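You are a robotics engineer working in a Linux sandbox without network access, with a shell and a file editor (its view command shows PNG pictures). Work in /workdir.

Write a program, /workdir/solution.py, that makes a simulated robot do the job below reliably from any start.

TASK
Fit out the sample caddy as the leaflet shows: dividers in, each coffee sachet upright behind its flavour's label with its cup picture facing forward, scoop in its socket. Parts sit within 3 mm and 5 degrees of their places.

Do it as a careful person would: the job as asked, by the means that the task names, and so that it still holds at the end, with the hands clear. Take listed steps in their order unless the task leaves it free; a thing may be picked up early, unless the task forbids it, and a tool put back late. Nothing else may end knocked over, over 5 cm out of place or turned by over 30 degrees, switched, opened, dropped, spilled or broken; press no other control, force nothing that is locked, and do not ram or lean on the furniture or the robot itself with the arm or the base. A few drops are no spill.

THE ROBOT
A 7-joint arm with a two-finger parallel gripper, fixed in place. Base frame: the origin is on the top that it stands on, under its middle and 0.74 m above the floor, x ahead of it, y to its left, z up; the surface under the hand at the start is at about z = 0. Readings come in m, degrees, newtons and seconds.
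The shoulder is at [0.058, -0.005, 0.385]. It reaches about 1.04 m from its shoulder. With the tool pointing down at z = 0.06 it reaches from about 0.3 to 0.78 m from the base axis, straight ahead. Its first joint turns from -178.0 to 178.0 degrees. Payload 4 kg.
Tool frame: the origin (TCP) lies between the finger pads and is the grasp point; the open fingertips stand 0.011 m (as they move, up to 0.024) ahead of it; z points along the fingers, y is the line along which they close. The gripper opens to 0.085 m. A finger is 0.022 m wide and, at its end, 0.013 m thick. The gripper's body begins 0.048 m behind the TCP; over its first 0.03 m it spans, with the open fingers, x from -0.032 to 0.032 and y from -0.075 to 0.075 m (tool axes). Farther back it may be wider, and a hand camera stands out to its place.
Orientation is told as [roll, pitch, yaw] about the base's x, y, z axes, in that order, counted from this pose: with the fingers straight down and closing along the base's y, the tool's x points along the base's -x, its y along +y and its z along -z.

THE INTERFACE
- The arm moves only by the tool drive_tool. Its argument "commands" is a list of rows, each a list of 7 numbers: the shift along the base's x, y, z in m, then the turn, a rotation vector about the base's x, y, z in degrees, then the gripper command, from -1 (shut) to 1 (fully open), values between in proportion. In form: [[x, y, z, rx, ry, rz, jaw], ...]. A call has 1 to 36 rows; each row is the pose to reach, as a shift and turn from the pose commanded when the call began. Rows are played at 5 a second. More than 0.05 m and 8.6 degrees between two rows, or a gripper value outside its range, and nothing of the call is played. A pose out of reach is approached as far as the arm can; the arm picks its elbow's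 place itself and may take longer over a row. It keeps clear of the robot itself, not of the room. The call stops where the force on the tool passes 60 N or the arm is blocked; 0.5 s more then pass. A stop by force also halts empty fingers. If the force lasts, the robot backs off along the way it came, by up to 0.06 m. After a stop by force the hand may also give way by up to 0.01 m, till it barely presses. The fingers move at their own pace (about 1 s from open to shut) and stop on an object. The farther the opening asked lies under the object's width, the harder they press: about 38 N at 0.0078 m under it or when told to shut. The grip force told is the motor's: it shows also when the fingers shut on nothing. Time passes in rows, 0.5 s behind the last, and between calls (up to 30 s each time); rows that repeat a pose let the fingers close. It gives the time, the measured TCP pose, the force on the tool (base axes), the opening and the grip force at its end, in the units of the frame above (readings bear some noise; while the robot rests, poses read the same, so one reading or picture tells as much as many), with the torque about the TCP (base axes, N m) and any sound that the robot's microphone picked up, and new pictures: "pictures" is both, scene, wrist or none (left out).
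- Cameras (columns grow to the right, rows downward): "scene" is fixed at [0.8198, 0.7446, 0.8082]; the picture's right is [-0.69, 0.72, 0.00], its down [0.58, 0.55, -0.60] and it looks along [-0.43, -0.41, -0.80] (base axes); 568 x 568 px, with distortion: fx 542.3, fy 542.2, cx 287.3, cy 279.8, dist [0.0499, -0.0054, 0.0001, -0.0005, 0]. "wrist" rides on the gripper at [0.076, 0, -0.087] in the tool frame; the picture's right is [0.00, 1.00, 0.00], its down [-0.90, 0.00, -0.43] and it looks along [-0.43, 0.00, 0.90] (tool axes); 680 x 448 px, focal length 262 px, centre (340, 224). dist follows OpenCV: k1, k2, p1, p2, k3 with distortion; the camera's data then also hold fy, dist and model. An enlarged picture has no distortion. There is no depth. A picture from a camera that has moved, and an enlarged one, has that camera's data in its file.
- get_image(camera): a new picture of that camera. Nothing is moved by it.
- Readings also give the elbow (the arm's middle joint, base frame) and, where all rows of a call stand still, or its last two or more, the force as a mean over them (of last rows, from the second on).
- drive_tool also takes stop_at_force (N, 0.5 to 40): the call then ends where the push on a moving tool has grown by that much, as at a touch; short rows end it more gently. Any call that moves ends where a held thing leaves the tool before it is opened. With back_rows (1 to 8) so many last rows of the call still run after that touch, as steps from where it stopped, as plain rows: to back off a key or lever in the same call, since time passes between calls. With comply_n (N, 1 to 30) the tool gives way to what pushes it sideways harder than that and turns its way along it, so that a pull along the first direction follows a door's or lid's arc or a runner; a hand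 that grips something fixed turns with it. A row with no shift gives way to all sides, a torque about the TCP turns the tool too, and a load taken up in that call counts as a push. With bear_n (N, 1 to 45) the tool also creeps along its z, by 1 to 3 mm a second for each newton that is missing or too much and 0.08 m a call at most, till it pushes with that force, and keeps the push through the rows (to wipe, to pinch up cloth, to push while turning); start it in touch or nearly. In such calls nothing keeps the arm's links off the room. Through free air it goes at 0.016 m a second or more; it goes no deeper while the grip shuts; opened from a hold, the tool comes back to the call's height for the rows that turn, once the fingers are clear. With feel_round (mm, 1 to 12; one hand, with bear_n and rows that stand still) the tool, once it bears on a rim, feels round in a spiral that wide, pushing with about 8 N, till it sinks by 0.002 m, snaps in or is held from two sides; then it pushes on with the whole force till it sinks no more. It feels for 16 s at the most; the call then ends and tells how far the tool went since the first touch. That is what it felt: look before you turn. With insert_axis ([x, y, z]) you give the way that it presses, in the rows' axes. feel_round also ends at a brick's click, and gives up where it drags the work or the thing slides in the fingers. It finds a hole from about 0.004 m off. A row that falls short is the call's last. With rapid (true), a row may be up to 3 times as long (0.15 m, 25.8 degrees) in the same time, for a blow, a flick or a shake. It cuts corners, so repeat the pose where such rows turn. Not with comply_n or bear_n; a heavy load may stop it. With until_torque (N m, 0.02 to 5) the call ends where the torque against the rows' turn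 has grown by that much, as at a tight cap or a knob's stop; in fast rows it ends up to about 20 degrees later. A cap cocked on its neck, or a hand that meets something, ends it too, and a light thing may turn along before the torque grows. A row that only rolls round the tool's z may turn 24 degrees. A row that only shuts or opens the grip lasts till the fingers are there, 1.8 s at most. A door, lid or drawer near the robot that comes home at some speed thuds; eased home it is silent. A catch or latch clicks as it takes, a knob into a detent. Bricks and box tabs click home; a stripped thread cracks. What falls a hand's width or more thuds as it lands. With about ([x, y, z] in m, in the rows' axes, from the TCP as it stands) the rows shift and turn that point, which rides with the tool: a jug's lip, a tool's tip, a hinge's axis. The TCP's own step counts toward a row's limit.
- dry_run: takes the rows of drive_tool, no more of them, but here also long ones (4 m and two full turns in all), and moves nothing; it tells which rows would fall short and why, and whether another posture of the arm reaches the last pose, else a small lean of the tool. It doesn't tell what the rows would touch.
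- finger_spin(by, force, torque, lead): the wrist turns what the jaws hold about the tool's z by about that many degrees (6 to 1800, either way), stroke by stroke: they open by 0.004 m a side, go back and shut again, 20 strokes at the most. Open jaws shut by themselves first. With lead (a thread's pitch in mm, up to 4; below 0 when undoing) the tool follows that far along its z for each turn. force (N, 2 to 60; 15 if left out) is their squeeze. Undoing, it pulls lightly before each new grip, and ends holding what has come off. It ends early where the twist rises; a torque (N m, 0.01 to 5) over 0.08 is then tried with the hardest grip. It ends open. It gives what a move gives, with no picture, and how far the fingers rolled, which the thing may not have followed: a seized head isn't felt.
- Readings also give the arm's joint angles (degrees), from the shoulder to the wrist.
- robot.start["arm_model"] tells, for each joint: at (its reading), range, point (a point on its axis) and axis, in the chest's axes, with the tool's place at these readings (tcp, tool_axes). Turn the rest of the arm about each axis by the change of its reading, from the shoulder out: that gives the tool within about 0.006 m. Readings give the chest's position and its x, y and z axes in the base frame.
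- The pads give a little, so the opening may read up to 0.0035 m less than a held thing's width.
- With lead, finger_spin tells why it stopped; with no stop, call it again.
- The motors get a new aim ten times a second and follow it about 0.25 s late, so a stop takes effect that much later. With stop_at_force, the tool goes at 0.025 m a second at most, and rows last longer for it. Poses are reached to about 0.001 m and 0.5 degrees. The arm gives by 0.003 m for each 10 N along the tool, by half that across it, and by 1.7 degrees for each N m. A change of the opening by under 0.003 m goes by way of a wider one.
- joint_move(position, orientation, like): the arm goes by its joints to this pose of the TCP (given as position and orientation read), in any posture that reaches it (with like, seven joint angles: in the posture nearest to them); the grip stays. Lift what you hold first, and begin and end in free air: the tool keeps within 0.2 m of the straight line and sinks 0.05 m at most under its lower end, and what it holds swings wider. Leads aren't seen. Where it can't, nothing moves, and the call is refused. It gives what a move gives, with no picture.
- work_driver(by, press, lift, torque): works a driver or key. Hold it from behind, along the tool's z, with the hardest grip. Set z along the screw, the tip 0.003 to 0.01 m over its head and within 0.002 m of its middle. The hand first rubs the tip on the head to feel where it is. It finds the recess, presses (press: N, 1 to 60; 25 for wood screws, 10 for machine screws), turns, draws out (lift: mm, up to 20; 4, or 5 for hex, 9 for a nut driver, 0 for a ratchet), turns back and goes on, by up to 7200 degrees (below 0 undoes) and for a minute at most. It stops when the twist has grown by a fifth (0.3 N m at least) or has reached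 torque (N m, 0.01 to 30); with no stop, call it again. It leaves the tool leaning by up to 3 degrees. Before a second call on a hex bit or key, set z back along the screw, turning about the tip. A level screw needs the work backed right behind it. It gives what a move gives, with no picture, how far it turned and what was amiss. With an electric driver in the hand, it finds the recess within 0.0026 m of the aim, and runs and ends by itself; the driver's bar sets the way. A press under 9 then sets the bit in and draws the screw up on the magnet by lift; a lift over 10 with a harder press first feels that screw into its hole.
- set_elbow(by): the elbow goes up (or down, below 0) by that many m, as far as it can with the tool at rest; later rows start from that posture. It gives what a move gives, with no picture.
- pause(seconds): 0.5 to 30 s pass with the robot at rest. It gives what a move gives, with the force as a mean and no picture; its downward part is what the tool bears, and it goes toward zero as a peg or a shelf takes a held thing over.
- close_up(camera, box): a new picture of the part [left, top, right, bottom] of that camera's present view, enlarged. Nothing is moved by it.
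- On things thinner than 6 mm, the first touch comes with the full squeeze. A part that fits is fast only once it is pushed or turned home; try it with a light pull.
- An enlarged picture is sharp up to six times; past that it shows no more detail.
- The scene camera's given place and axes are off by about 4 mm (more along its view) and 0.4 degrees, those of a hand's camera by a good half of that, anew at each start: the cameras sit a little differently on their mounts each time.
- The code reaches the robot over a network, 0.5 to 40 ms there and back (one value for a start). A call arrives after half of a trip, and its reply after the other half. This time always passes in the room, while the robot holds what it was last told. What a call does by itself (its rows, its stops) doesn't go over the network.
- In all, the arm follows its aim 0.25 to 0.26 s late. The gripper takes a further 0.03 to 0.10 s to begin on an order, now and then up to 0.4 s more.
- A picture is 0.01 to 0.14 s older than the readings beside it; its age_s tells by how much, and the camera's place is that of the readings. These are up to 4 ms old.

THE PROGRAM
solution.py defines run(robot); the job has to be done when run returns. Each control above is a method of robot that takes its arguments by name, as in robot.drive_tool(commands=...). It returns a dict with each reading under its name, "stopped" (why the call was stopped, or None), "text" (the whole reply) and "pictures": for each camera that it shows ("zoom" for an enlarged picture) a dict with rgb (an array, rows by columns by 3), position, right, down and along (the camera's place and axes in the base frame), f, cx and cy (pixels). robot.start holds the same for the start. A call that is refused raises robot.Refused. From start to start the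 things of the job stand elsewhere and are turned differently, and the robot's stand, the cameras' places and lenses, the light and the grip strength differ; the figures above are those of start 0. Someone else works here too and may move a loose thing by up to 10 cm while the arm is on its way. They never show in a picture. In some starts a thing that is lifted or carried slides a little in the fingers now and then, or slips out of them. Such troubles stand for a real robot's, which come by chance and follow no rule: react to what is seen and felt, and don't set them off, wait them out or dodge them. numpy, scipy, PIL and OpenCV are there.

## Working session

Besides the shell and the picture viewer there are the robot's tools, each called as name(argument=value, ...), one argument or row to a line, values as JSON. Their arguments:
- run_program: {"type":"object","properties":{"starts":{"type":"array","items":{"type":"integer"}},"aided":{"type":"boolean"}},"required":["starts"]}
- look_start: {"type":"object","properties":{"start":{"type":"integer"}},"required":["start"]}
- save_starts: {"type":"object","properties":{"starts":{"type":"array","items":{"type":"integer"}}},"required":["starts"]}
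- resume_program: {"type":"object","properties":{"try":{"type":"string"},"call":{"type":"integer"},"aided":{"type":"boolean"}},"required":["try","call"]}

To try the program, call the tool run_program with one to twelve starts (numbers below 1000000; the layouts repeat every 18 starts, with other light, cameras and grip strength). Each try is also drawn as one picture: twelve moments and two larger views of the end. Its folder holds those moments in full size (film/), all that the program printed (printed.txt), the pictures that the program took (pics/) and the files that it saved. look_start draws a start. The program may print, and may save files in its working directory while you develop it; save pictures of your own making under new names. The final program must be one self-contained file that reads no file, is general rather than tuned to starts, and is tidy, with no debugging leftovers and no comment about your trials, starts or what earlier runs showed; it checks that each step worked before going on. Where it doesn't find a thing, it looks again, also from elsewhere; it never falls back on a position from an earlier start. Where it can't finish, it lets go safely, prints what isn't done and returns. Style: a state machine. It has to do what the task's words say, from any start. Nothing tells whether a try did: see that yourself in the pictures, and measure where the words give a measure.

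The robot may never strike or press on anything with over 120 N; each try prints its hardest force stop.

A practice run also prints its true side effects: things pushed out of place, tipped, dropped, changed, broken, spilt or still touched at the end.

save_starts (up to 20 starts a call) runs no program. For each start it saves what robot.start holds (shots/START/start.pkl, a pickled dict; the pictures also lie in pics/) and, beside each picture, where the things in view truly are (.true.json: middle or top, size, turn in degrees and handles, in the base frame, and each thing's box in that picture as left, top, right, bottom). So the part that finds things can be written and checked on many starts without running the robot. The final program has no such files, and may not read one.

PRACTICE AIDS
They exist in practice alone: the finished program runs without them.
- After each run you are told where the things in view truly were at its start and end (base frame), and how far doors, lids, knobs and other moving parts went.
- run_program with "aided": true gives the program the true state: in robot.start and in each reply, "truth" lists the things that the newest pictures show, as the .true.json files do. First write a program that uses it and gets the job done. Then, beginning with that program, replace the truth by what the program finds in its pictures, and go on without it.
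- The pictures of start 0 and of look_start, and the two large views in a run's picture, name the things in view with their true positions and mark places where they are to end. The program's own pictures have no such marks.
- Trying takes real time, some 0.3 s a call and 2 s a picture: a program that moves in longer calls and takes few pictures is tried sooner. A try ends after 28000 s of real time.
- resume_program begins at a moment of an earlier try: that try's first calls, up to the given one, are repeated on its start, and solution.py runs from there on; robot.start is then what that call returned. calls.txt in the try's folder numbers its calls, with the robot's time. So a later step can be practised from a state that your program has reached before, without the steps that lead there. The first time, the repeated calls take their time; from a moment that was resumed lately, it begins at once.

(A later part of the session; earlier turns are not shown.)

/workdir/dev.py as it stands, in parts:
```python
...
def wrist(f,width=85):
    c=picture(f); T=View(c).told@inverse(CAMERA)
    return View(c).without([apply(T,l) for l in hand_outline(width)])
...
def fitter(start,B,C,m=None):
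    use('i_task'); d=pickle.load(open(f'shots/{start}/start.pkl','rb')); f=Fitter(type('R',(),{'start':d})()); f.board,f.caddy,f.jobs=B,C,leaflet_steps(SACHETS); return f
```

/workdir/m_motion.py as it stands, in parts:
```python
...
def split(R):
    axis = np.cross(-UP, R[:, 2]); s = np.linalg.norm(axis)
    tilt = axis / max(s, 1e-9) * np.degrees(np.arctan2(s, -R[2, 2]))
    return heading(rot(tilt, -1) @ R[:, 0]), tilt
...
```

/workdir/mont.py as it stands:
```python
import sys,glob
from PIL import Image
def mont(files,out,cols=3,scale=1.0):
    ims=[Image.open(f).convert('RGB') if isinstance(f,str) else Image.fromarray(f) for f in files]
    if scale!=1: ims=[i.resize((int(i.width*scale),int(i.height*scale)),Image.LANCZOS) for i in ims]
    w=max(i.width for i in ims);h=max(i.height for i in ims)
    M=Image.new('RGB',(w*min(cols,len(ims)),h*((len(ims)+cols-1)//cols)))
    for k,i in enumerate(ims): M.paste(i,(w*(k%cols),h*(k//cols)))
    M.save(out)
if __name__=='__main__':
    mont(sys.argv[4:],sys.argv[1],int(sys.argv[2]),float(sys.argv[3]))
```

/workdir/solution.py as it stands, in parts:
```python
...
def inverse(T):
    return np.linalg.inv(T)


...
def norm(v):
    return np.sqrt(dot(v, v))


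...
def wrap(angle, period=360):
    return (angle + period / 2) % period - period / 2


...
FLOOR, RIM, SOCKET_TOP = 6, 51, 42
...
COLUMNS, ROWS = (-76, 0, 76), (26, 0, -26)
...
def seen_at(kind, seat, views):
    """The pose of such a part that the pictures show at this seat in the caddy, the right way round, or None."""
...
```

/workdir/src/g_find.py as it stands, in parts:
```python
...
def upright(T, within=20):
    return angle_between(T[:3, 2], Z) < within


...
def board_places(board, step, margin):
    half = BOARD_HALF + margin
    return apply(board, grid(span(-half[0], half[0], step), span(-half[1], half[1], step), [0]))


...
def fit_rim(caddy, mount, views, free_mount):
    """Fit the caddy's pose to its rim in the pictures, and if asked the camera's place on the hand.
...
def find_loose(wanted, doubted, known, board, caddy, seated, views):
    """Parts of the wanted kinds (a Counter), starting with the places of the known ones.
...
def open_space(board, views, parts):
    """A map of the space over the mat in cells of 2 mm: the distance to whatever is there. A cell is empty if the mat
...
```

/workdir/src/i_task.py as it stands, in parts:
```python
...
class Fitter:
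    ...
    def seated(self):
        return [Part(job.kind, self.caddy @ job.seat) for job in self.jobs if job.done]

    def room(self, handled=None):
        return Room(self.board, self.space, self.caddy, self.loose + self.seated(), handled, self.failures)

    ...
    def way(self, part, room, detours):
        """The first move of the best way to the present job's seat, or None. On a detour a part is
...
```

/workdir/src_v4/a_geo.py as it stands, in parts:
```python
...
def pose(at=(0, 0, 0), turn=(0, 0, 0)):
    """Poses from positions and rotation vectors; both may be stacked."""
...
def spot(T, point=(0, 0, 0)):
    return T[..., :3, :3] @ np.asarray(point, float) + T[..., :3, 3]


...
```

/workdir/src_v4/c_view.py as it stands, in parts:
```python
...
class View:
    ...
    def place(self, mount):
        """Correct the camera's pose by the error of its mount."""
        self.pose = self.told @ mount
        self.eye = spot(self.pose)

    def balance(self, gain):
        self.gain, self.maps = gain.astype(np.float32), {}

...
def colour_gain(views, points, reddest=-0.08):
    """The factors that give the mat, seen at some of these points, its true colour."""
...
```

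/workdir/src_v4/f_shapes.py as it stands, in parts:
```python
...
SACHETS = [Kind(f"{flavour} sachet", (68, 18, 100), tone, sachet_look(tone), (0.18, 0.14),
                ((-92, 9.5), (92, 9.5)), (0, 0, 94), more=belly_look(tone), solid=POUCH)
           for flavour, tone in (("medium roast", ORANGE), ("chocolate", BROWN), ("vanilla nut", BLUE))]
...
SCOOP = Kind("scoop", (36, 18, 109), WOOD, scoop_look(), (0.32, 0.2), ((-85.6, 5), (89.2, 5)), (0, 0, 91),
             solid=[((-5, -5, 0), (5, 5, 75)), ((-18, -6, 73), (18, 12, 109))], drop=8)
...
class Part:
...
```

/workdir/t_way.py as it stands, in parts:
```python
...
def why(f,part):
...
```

View /workdir/runs/038_start2014/film.png

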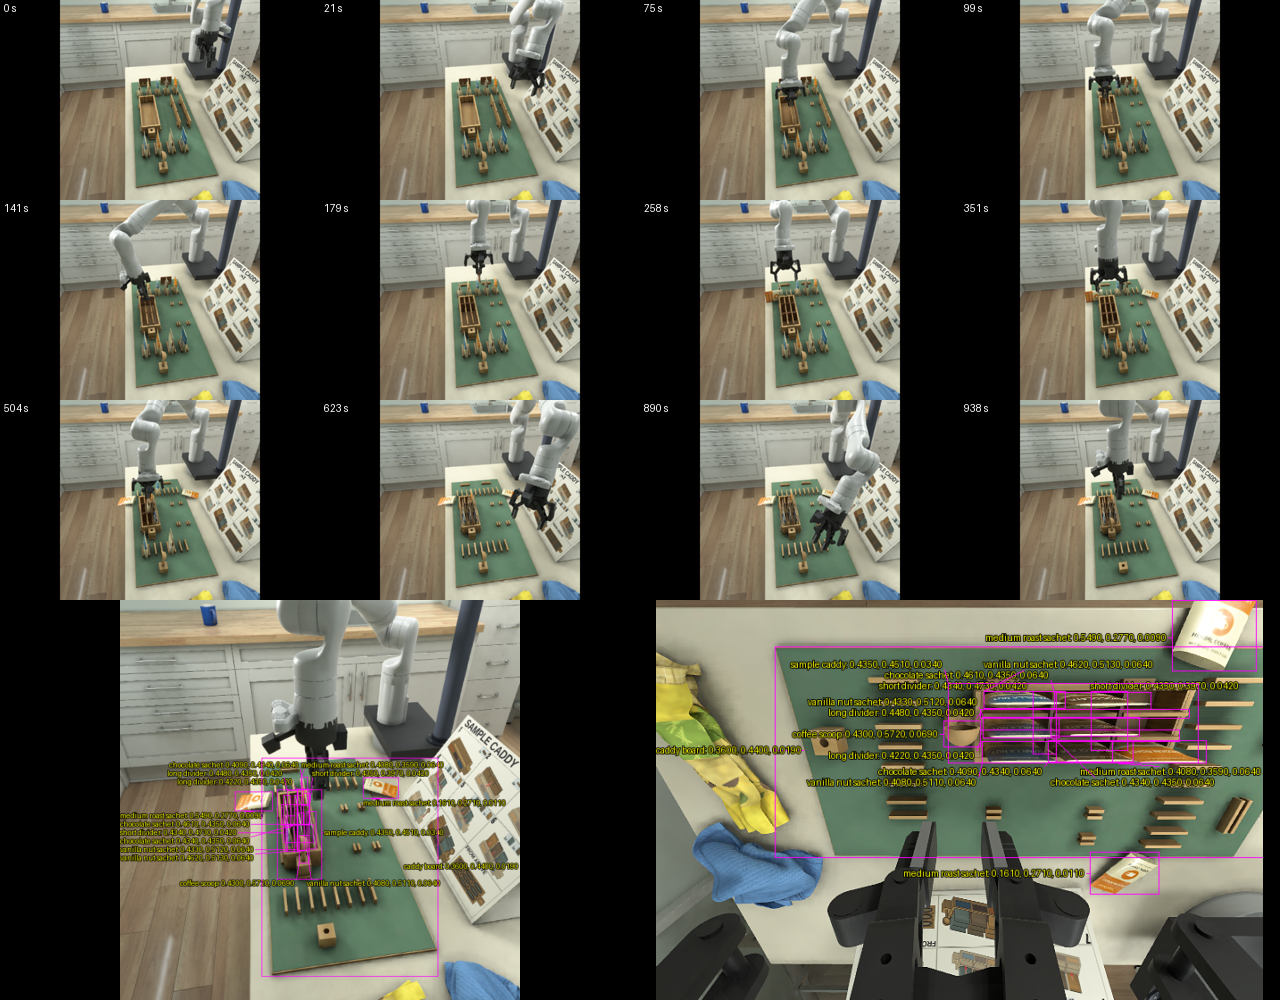

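```bash
cd /workdir && cat > t_2014.py <<'EOF'
exec(open('t_way.py').read().split("if __name__=='__main__':\n  for a")[0])
import os
r='runs/038_start2014/pics/'
ids=[453,455,457,459,461,463,465,467,470,472,474]
vs=[wrist(r+'%03d_wrist.png'%i) for i in ids]
B=pose((360,440,8),90*Z); g=colour_gain(vs,board_places(B,10,-20))
for v in vs: v.balance(g)
C,m,n=fit_rim(B@pose((-5,-75,0)),np.eye(4),vs,True)
for v in vs: v.place(m)
f=fitter(16,B,C)
for i,j in enumerate(f.jobs): j.done=i not in (7,10,13)
f.job=f.jobs[7]; K=SACHETS[0]; seated=f.seated()
f.loose=find_loose(Counter([K,K,SCOOP]),K,[Part(SCOOP,B@pose((310,-50,0)))],B,C,seated,vs)
f.space=open_space(B,vs,[p for p in f.loose if not upright(p.pose)]); f.fresh=True
pickle.dump((B,C,[(p.kind.name,p.pose) for p in f.loose],f.space),open('s2014.pkl','wb'))
for p in f.loose:
    if p.kind is K:
        print('middle',spot(p.pose,K.middle).round()); why(f,p); w=f.way(p,f.room(p),2); print('way',w and (rel(f.board,w.target).round(),round(w.cost)))
EOF
time timeout 100 python3 t_2014.py; grep -n "def find_fallen" -A32 src/g_find.py;  grep -n "def fit_freely" -B22 -A22 src/g_find.py
```

```text
162:def find_fallen(kind, board, views, taken):
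163-    """Rough poses of a part that may lean or lie anyhow: many are tried, and the best are varied again and again."""
164-    (x, y), margin = BOARD_HALF, 110
165-    places = apply(board, grid(span(-x - margin, x + margin, 6), span(-y - margin, y + 20, 6), span(-6, 140, 6)))
166-    likely = score(marks(kind.tone, (0, 0, 0)), pose(places), views, 4, 1.5)
167-    places, likely = places[np.argsort(-likely)[:20000]], np.sort(likely)[::-1][:20000] ** 4 + 1e-12
168-    for solid, T in taken:
169-        likely[distance_to(solid, T, places) < 5] = 1e-12
170-    places = RANDOM.choice(places, 200000, p=likely / likely.sum())
171-    poses = pose(places, Rotation.random(len(places), RANDOM).as_rotvec(degrees=True)) @ pose(-np.array(kind.anchor))
172-    poses = poses[apply(poses, kind.whole[::12, :3])[..., 2].min(axis=1) > -8]
173-    for scale, thinning, keep in ((8, 3, 3000), (6, 2, 1500), (5, 2, 1000), (4, 2, 1000)):
174-        values = score(kind.whole[::thinning], poses, views, scale, least_shown(kind))
175-        best = np.argsort(-values)[:4 * keep]
176-        best = best[np.argsort(~supported(kind, poses[best], taken), stable=True)[:keep]]
177-        kept, values = poses[best], values[best]
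178-        steps = RANDOM.normal(size=(11, len(kept), 6)) * leeway(kind) * scale / 4
179-        poses = np.concatenate([kept, *displaced(kind.whole, kept, steps)])
180-    return (peaks(kept, values, 20, 4)[:, None] @ kind.lookalikes).reshape(-1, 4, 4)
181-
182-
183-def least_shown(kind):
184-    """How much of a fallen part's look has to show, summed over the views. One view alone tells no depth."""
185-    return 1.5 if kind.reversible else 0.9
186-
187-
188-def leeway(kind):
189-    return np.array([3, 3, 3, 5, 300 / max(kind.size), 300 / max(kind.size)])
190-
191-
192-def set_on_mat(kind, rest, T):
193-    """The pose near T in which a part rests like this on the mat."""
194-    level = 0 if upright(rest) else 2
177-        kept, values = poses[best], values[best]
178-        steps = RANDOM.normal(size=(11, len(kept), 6)) * leeway(kind) * scale / 4
179-        poses = np.concatenate([kept, *displaced(kind.whole, kept, steps)])
180-    return (peaks(kept, values, 20, 4)[:, None] @ kind.lookalikes).reshape(-1, 4, 4)
181-
182-
183-def least_shown(kind):
184-    """How much of a fallen part's look has to show, summed over the views. One view alone tells no depth."""
185-    return 1.5 if kind.reversible else 0.9
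186-
187-
188-def leeway(kind):
189-    return np.array([3, 3, 3, 5, 300 / max(kind.size), 300 / max(kind.size)])
190-
191-
192-def set_on_mat(kind, rest, T):
193-    """The pose near T in which a part rests like this on the mat."""
194-    level = 0 if upright(rest) else 2
195-    rest = turned(Z, heading(T[:3, level]) - heading(rest[:3, level])) @ rest
196-    return moved(rest, (spot(T, kind.middle) - spot(rest, kind.middle)) * [1, 1, 0] + BOARD_TOP * Z)
197-
198-
199:def fit_freely(kind, start, views):
200-    """How surely the pictures show a part near start, however it leans, and that part.
201-    A pose in which it rests on the mat is preferred."""
202-    def fit(T, free):
203-        for reach, scales in ((1, (4, 2)), (0.3, (2, 1.5))):
204-            T = refine(kind.whole, T, views, reach * free * leeway(kind), scales)
205-        return T
206-
207-    poses, ends = [fit(start, 1)], [0 * Z, kind.height * Z]
208-    for rest in kind.rests:
209-        T, up = set_on_mat(kind, rest, poses[0]), abs(rest[2, :3]).round()
210-        if norm(apply(T, ends) - apply(poses[0], ends)).max() < 15:
211-            poses.append(set_on_mat(kind, rest, fit(T, np.r_[1 - up, up])))
212-    values = score(kind.whole, np.array(poses), views, 2, least_shown(kind)) / kind.usual[0]
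213-    values[1:] *= 1.15
214-    return values.max(), Part(kind, poses[values.argmax()])
215-
216-
217-def quality(kind, T, views):
218-    """How surely the pictures show this part at T."""
219-    return score(kind.look, T[None], views, 2)[0] / kind.usual[0]
220-
221-
real	1m3.179s
user	1m38.406s
sys	0m2.824s
```

run_program(
  starts=[2015,2017,2018,2020],
)

```text
start 2015: the program ran to its end; ended at 655 s after 381 calls; force stops 0; side effects: none; picture: runs/039_start2015/film.png
truly, at the start (base frame, m): long divider middle [0.295, 0.44, 0.036], turned 90.0 degrees; long divider middle [0.245, 0.44, 0.036], turned 90.0 degrees; short divider middle [0.43, 0.135, 0.036], turned -180.0 degrees; short divider middle [0.29, 0.135, 0.036], turned -180.0 degrees; medium roast sachet middle [0.25, 0.235, 0.058], turned 90.0 degrees; medium roast sachet middle [0.415, 0.655, 0.058], turned 90.0 degrees; medium roast sachet middle [0.415, 0.235, 0.058], turned -90.0 degrees; chocolate sachet middle [0.47, 0.235, 0.058], turned 90.0 degrees; chocolate sachet middle [0.36, 0.655, 0.058], turned -90.0 degrees; chocolate sachet middle [0.305, 0.235, 0.058], turned 90.0 degrees; vanilla nut sachet middle [0.36, 0.235, 0.058], turned 90.0 degrees; vanilla nut sachet middle [0.305, 0.655, 0.058], turned 90.0 degrees; vanilla nut sachet middle [0.47, 0.655, 0.058], turned 90.0 degrees; coffee scoop middle [0.407, 0.75, 0.063], turned 90.0 degrees; caddy leaflet middle [0.071, 0.519, 0.133], turned 87.0 degrees; caddy board middle [0.36, 0.44, 0.019], turned 90.0 degrees
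truly, at the end (base frame, m): long divider middle [0.422, 0.435, 0.042], turned 90.0 degrees; long divider middle [0.447, 0.435, 0.042], turned 90.0 degrees; short divider middle [0.435, 0.473, 0.042], turned -179.0 degrees; short divider middle [0.435, 0.397, 0.042], turned 178.0 degrees; medium roast sachet middle [0.435, 0.359, 0.064], turned 90.0 degrees; medium roast sachet middle [0.46, 0.359, 0.064], turned 91.0 degrees; medium roast sachet middle [0.407, 0.359, 0.064], turned 90.0 degrees; chocolate sachet middle [0.409, 0.434, 0.064], turned 90.0 degrees; chocolate sachet middle [0.46, 0.436, 0.064], turned 90.0 degrees; chocolate sachet middle [0.434, 0.435, 0.064], turned 90.0 degrees; vanilla nut sachet middle [0.434, 0.512, 0.064], turned 90.0 degrees; vanilla nut sachet middle [0.409, 0.511, 0.064], turned 90.0 degrees; vanilla nut sachet middle [0.461, 0.512, 0.064], turned 90.0 degrees; coffee scoop middle [0.431, 0.572, 0.069], turned 91.0 degrees; sample caddy middle [0.435, 0.451, 0.034], turned 90.0 degrees; caddy board middle [0.36, 0.44, 0.019], turned 90.0 degrees

start 2017: the program ran to its end; ended at 816 s after 456 calls; force stops 0; side effects: none; picture: runs/039_start2017/film.png
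truly, at the start (base frame, m): long divider middle [0.463, -0.046, 0.036], turned 135.0 degrees; long divider middle [0.428, -0.081, 0.036], turned 135.0 degrees; short divider middle [0.774, -0.166, 0.036], turned -135.0 degrees; short divider middle [0.675, -0.265, 0.036], turned -135.0 degrees; medium roast sachet middle [0.576, -0.223, 0.058], turned 135.0 degrees; medium roast sachet middle [0.396, 0.191, 0.058], turned 135.0 degrees; medium roast sachet middle [0.693, -0.106, 0.058], turned -45.0 degrees; chocolate sachet middle [0.732, -0.067, 0.058], turned 135.0 degrees; chocolate sachet middle [0.357, 0.152, 0.058], turned -45.0 degrees; chocolate sachet middle [0.615, -0.184, 0.058], turned 135.0 degrees; vanilla nut sachet middle [0.654, -0.145, 0.058], turned 135.0 degrees; vanilla nut sachet middle [0.318, 0.113, 0.058], turned 135.0 degrees; vanilla nut sachet middle [0.435, 0.23, 0.058], turned 135.0 degrees; coffee scoop middle [0.323, 0.253, 0.063], turned 135.0 degrees; caddy leaflet middle [0.333, -0.283, 0.133], turned 147.0 degrees; caddy board middle [0.509, 0.0, 0.019], turned 135.0 degrees
truly, at the end (base frame, m): long divider middle [0.555, 0.04, 0.042], turned 135.0 degrees; long divider middle [0.574, 0.058, 0.042], turned 135.0 degrees; short divider middle [0.538, 0.076, 0.042], turned 45.0 degrees; short divider middle [0.592, 0.022, 0.042], turned -135.0 degrees; medium roast sachet middle [0.639, 0.014, 0.064], turned 135.0 degrees; medium roast sachet middle [0.617, -0.005, 0.064], turned 135.0 degrees; chocolate sachet middle [0.566, 0.05, 0.064], turned 136.0 degrees; chocolate sachet middle [0.583, 0.067, 0.064], turned 135.0 degrees; chocolate sachet middle [0.547, 0.029, 0.064], turned 135.0 degrees; vanilla nut sachet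 middle [0.493, 0.085, 0.064], turned 135.0 degrees; vanilla nut sachet middle [0.531, 0.121, 0.064], turned 135.0 degrees; vanilla nut sachet middle [0.511, 0.104, 0.064], turned 135.0 degrees; coffee scoop middle [0.466, 0.143, 0.069], turned 135.0 degrees; sample caddy middle [0.554, 0.06, 0.034], turned 135.0 degrees; caddy board middle [0.509, 0.0, 0.019], turned 135.0 degrees; burp cloth middle [0.19, 0.365, 0.019]

start 2018: the program ran to its end; ended at 577 s after 317 calls; force stops 0; side effects: none; picture: runs/039_start2018/film.png
truly, at the start (base frame, m): long divider middle [0.295, 0.44, 0.036], turned 90.0 degrees; long divider middle [0.245, 0.44, 0.036], turned 90.0 degrees; short divider middle [0.43, 0.135, 0.036], turned -180.0 degrees; short divider middle [0.29, 0.135, 0.036], turned -180.0 degrees; medium roast sachet middle [0.25, 0.235, 0.058], turned 90.0 degrees; medium roast sachet middle [0.415, 0.655, 0.058], turned 90.0 degrees; medium roast sachet middle [0.415, 0.235, 0.058], turned -90.0 degrees; chocolate sachet middle [0.47, 0.235, 0.058], turned 90.0 degrees; chocolate sachet middle [0.36, 0.655, 0.058], turned -90.0 degrees; chocolate sachet middle [0.305, 0.235, 0.058], turned 90.0 degrees; vanilla nut sachet middle [0.36, 0.235, 0.058], turned 90.0 degrees; vanilla nut sachet middle [0.305, 0.655, 0.058], turned 90.0 degrees; vanilla nut sachet middle [0.47, 0.655, 0.058], turned 90.0 degrees; coffee scoop middle [0.407, 0.75, 0.063], turned 90.0 degrees; caddy leaflet middle [-0.003, 0.546, 0.133], turned 95.0 degrees; caddy board middle [0.36, 0.44, 0.019], turned 90.0 degrees
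truly, at the end (base frame, m): long divider middle [0.422, 0.436, 0.042], turned 90.0 degrees; long divider middle [0.448, 0.436, 0.042], turned 90.0 degrees; short divider middle [0.436, 0.473, 0.042], turned -180.0 degrees; short divider middle [0.436, 0.397, 0.042], turned -180.0 degrees; medium roast sachet middle [0.437, 0.359, 0.064], turned 90.0 degrees; medium roast sachet middle [0.463, 0.36, 0.064], turned 90.0 degrees; medium roast sachet middle [0.409, 0.358, 0.064], turned 90.0 degrees; chocolate sachet middle [0.41, 0.436, 0.064], turned 90.0 degrees; chocolate sachet middle [0.462, 0.435, 0.064], turned 90.0 degrees; chocolate sachet middle [0.436, 0.436, 0.064], turned 90.0 degrees; vanilla nut sachet middle [0.437, 0.512, 0.064], turned 90.0 degrees; vanilla nut sachet middle [0.41, 0.512, 0.064], turned 90.0 degrees; vanilla nut sachet middle [0.462, 0.512, 0.064], turned 90.0 degrees; coffee scoop middle [0.432, 0.573, 0.069], turned 90.0 degrees; sample caddy middle [0.435, 0.451, 0.034], turned 90.0 degrees; caddy board middle [0.36, 0.44, 0.019], turned 90.0 degrees

start 2020: the program ran to its end; ended at 589 s after 332 calls; force stops 0; side effects: none; picture: runs/039_start2020/film.png
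truly, at the start (base frame, m): long divider middle [0.36, 0.295, 0.036], turned 180.0 degrees; long divider middle [0.36, 0.245, 0.036], turned 180.0 degrees; short divider middle [0.665, 0.43, 0.036], turned -90.0 degrees; short divider middle [0.665, 0.29, 0.036], turned -90.0 degrees; medium roast sachet middle [0.565, 0.25, 0.058], turned 180.0 degrees; medium roast sachet middle [0.145, 0.415, 0.058], turned 180.0 degrees; medium roast sachet middle [0.565, 0.415, 0.058], turned 0.0 degrees; chocolate sachet middle [0.565, 0.47, 0.058], turned 180.0 degrees; chocolate sachet middle [0.145, 0.36, 0.058], turned 0.0 degrees; chocolate sachet middle [0.565, 0.305, 0.058], turned 180.0 degrees; vanilla nut sachet middle [0.565, 0.36, 0.058], turned 180.0 degrees; vanilla nut sachet middle [0.145, 0.305, 0.058], turned 180.0 degrees; vanilla nut sachet middle [0.145, 0.47, 0.058], turned 180.0 degrees; coffee scoop middle [0.05, 0.407, 0.063], turned 180.0 degrees; caddy leaflet middle [0.358, -0.015, 0.133], turned -178.0 degrees; caddy board middle [0.36, 0.36, 0.019], turned 180.0 degrees
truly, at the end (base frame, m): long divider middle [0.366, 0.421, 0.042], turned -180.0 degrees; long divider middle [0.366, 0.447, 0.042], turned -180.0 degrees; short divider middle [0.327, 0.434, 0.042], turned 90.0 degrees; short divider middle [0.403, 0.434, 0.042], turned -90.0 degrees; medium roast sachet middle [0.44, 0.434, 0.064], turned -180.0 degrees; medium roast sachet middle [0.442, 0.408, 0.064], turned -180.0 degrees; medium roast sachet middle [0.441, 0.461, 0.064], turned -180.0 degrees; chocolate sachet middle [0.365, 0.435, 0.064], turned -180.0 degrees; chocolate sachet middle [0.365, 0.46, 0.064], turned 179.0 degrees; chocolate sachet middle [0.366,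 0.408, 0.064], turned 180.0 degrees; vanilla nut sachet middle [0.288, 0.408, 0.064], turned 180.0 degrees; vanilla nut sachet middle [0.29, 0.461, 0.064], turned -180.0 degrees; vanilla nut sachet middle [0.29, 0.434, 0.064], turned -180.0 degrees; coffee scoop middle [0.227, 0.431, 0.069], turned 180.0 degrees; sample caddy middle [0.349, 0.434, 0.034], turned -180.0 degrees; caddy board middle [0.36, 0.36, 0.019], turned 180.0 degrees
```

```bash
cd /workdir && cat > t_final.py <<'EOF'
exec(open('dev.py').read())
# start: caddy x y yaw | long x2 | short x2 | sachets (medium, chocolate, vanilla) | scoop ; x y yaw each (all heights were as seated)
D={2009:"434 451 90|421 435 90,447 435 90|435 396 180,434 473 181|460 359 90,434 358 90|408 434 90,460 436 90,434 434 90|434 510 91,407 511 90,461 510 90|430 571 91",
2010:"484 131 135|486 111 135,505 130 135|469 147 225,522 94 224|531 49 135,568 85 135,549 68 135|476 101 135,515 138 135,496 122 135|424 155 135,461 192 135,442 174 136|396 215 135",
2011:"435 451 90|422 436 90,448 436 90|435 398 180,435 474 180|409 359 90,460 359 90,434 358 90|408 436 90,459 435 90,435 436 90|434 510 90,409 511 90,460 512 90|432 572 91",
2012:"435 451 90|422 436 90,448 436 90|435 474 180,435 398 180|436 359 90,462 359 90,410 360 90|409 437 90,462 436 90,437 435 90|435 512 90,411 513 90,462 511 90|432 573 91",
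2013:"435 451 90|422 436 90,448 435 90|435 473 179,435 397 180|435 360 90,461 359 90,408 358 90|409 436 90,461 435 90,434 434 90|435 512 90,408 511 90,461 512 90|431 573 91",
2015:"435 451 90|422 435 90,447 435 90|435 473 181,435 397 178|435 359 90,460 359 91,407 359 90|409 434 90,460 436 90,434 435 90|434 512 90,409 511 90,461 512 90|431 572 91",
2017:"554 60 135|555 40 135,574 58 135|538 76 45,592 22 225|639 14 135,617 -5 135|566 50 136,583 67 135,547 29 135|493 85 135,531 121 135,511 104 135|466 143 135",
2018:"435 451 90|422 436 90,448 436 90|436 473 180,436 397 180|437 359 90,463 360 90,409 358 90|410 436 90,462 435 90,436 436 90|437 512 90,410 512 90,462 512 90|432 573 90",
2020:"349 434 180|366 421 180,366 447 180|327 434 90,403 434 -90|440 434 180,442 408 180,441 461 180|365 435 180,365 460 179,366 408 180|288 408 180,290 461 180,290 434 180|227 431 180"}
S=[[(0,13),(0,-13)],[(38,0),(-38,0)],*[[(x,y) for y in ROWS] for x in COLUMNS],[(137,3)]]; Cs={}
for n,s in D.items():
    G=[[list(map(float,t.split())) for t in g.split(',')] for g in s.split('|')]; x,y,a=G[0][0]; C=Cs[n]=pose((x,y,8),a*Z)@pose(-16*X); e=[];r=[]
    for k,(g,seats) in enumerate(zip(G[1:],S)):
        for x,y,b in g: e.append(norm(spot(inverse(C),(x,y,8))[:2]-np.array(seats)).min()); r.append(abs(wrap(b-a-90*(k==1),180 if k<2 else 360)))
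    print(n,len(e),'parts, worst %.1f mm %.0f deg'%(max(e),max(r)))
for n,run in ((2009,'037'),(2017,'039')):
    T=Cs[n]@pose((-76,26,FLOOR)); out=[]
    for f in sorted(glob.glob(f'runs/{run}_start{n}/pics/*wrist.png')):
        v=wrist(f,24); d=norm(v.eye-spot(T,(0,0,100)))
        if d<185 and int(f[-13:-10])>130:
            v.balance(colour_gain([v],board_places(Cs[n]@pose((5,75,0)),10,-20))); p=seen_at(SACHETS[0],T,[v])
            if p is not None: out.append((f[-13:-10],spot(inverse(T)@p)[:2].round(1).tolist()))
    print(n,'back-row medium seen',out)
EOF
timeout 100 python3 t_final.py; for d in runs/037_start2009 runs/037_start201[01] runs/038_start201[23] runs/039*; do echo $d $(ls $d/pics | grep -c png) pics; done; cmp solution.py runs/039_start2020/solution.py && echo same
```

```text
2009 13 parts, worst 1.4 mm 1 deg
2010 14 parts, worst 2.4 mm 1 deg
2011 14 parts, worst 2.0 mm 1 deg
2012 14 parts, worst 2.8 mm 1 deg
2013 14 parts, worst 1.4 mm 1 deg
2015 14 parts, worst 2.0 mm 2 deg
2017 13 parts, worst 2.1 mm 1 deg
2018 14 parts, worst 2.2 mm 0 deg
2020 14 parts, worst 1.4 mm 1 deg
2009 back-row medium seen [('170', [-1.8, -0.5]), ('191', [-0.7, -1.3]), ('242', [-1.9, -1.5]), ('260', [0.4, 0.4]), ('305', [-0.9, -1.2]), ('345', [-3.0, -1.8]), ('440', [-1.3, 3.0])]
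2017 back-row medium seen [('268', [1.4, 2.5]), ('288', [1.0, 2.6]), ('300', [0.7, 2.4]), ('343', [0.1, 3.1]), ('363', [-0.4, 3.1]), ('375', [-0.7, 3.4]), ('420', [1.7, 3.1])]
runs/037_start2009 91 pics
runs/037_start2010 73 pics
runs/037_start2011 56 pics
runs/038_start2012 58 pics
runs/038_start2013 56 pics
runs/039_start2015 59 pics
runs/039_start2017 77 pics
runs/039_start2018 56 pics
runs/039_start2020 56 pics
same
```

View /workdir/runs/039_start2017/film.png

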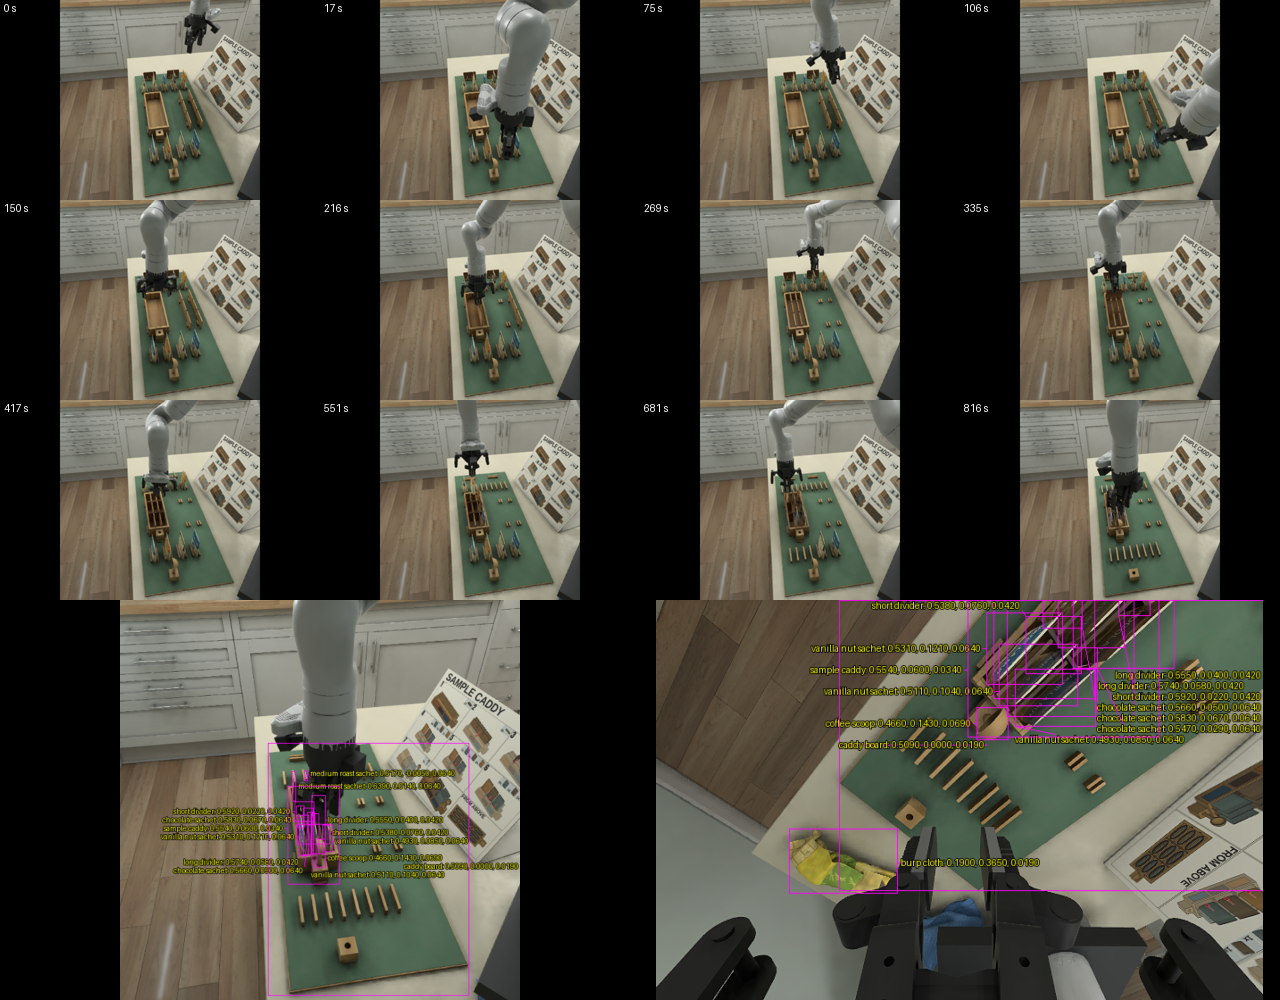

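```bash
cd /workdir && cat > t_final2.py <<'EOF'
exec(open('dev.py').read())
for n,run,(x,y,a),nb,ids in ((2009,'037',(434,451,90),[(0,434,358),(0,460,359),(1,408,434)],(242,260,305,345,440)),(2017,'039',(554,60,135),[(0,617,-5),(0,639,14),(1,547,29)],(300,343,363,375,420))):
    C=pose((x,y,8),a*Z)@pose(-16*X); T=C@pose((-76,26,FLOOR))
    for i in ids:
        v=wrist(f'runs/{run}_start{n}/pics/{i}_wrist.png',24); v.balance(colour_gain([v],board_places(C@pose((5,75,0)),10,-20)))
        p=seen_at(SACHETS[0],T,[v]); off=[]
        for k,px,py in nb:
            U=pose((px,py,14),a*Z); q=seen_at(SACHETS[k],U,[v])
            if q is not None: off.append(spot(inverse(U)@q)[:2])
        if off and p is not None: print(n,i,len(off),(spot(inverse(T)@p)[:2]-np.mean(off,0)).round(1))
EOF
timeout 60 python3 t_final2.py
```

```text
2009 242 2 [-1.1 -0.5]
2009 305 2 [-1.5 -0.4]
2009 345 3 [-2.6 -0.5]
2009 440 1 [-0.8 -1. ]
2017 300 1 [-0.9  0.6]
2017 343 2 [-0.1  1. ]
2017 363 2 [-0.6  1.1]
2017 375 2 [-0.8  1.1]
2017 420 3 [-0.4  1.1]
```

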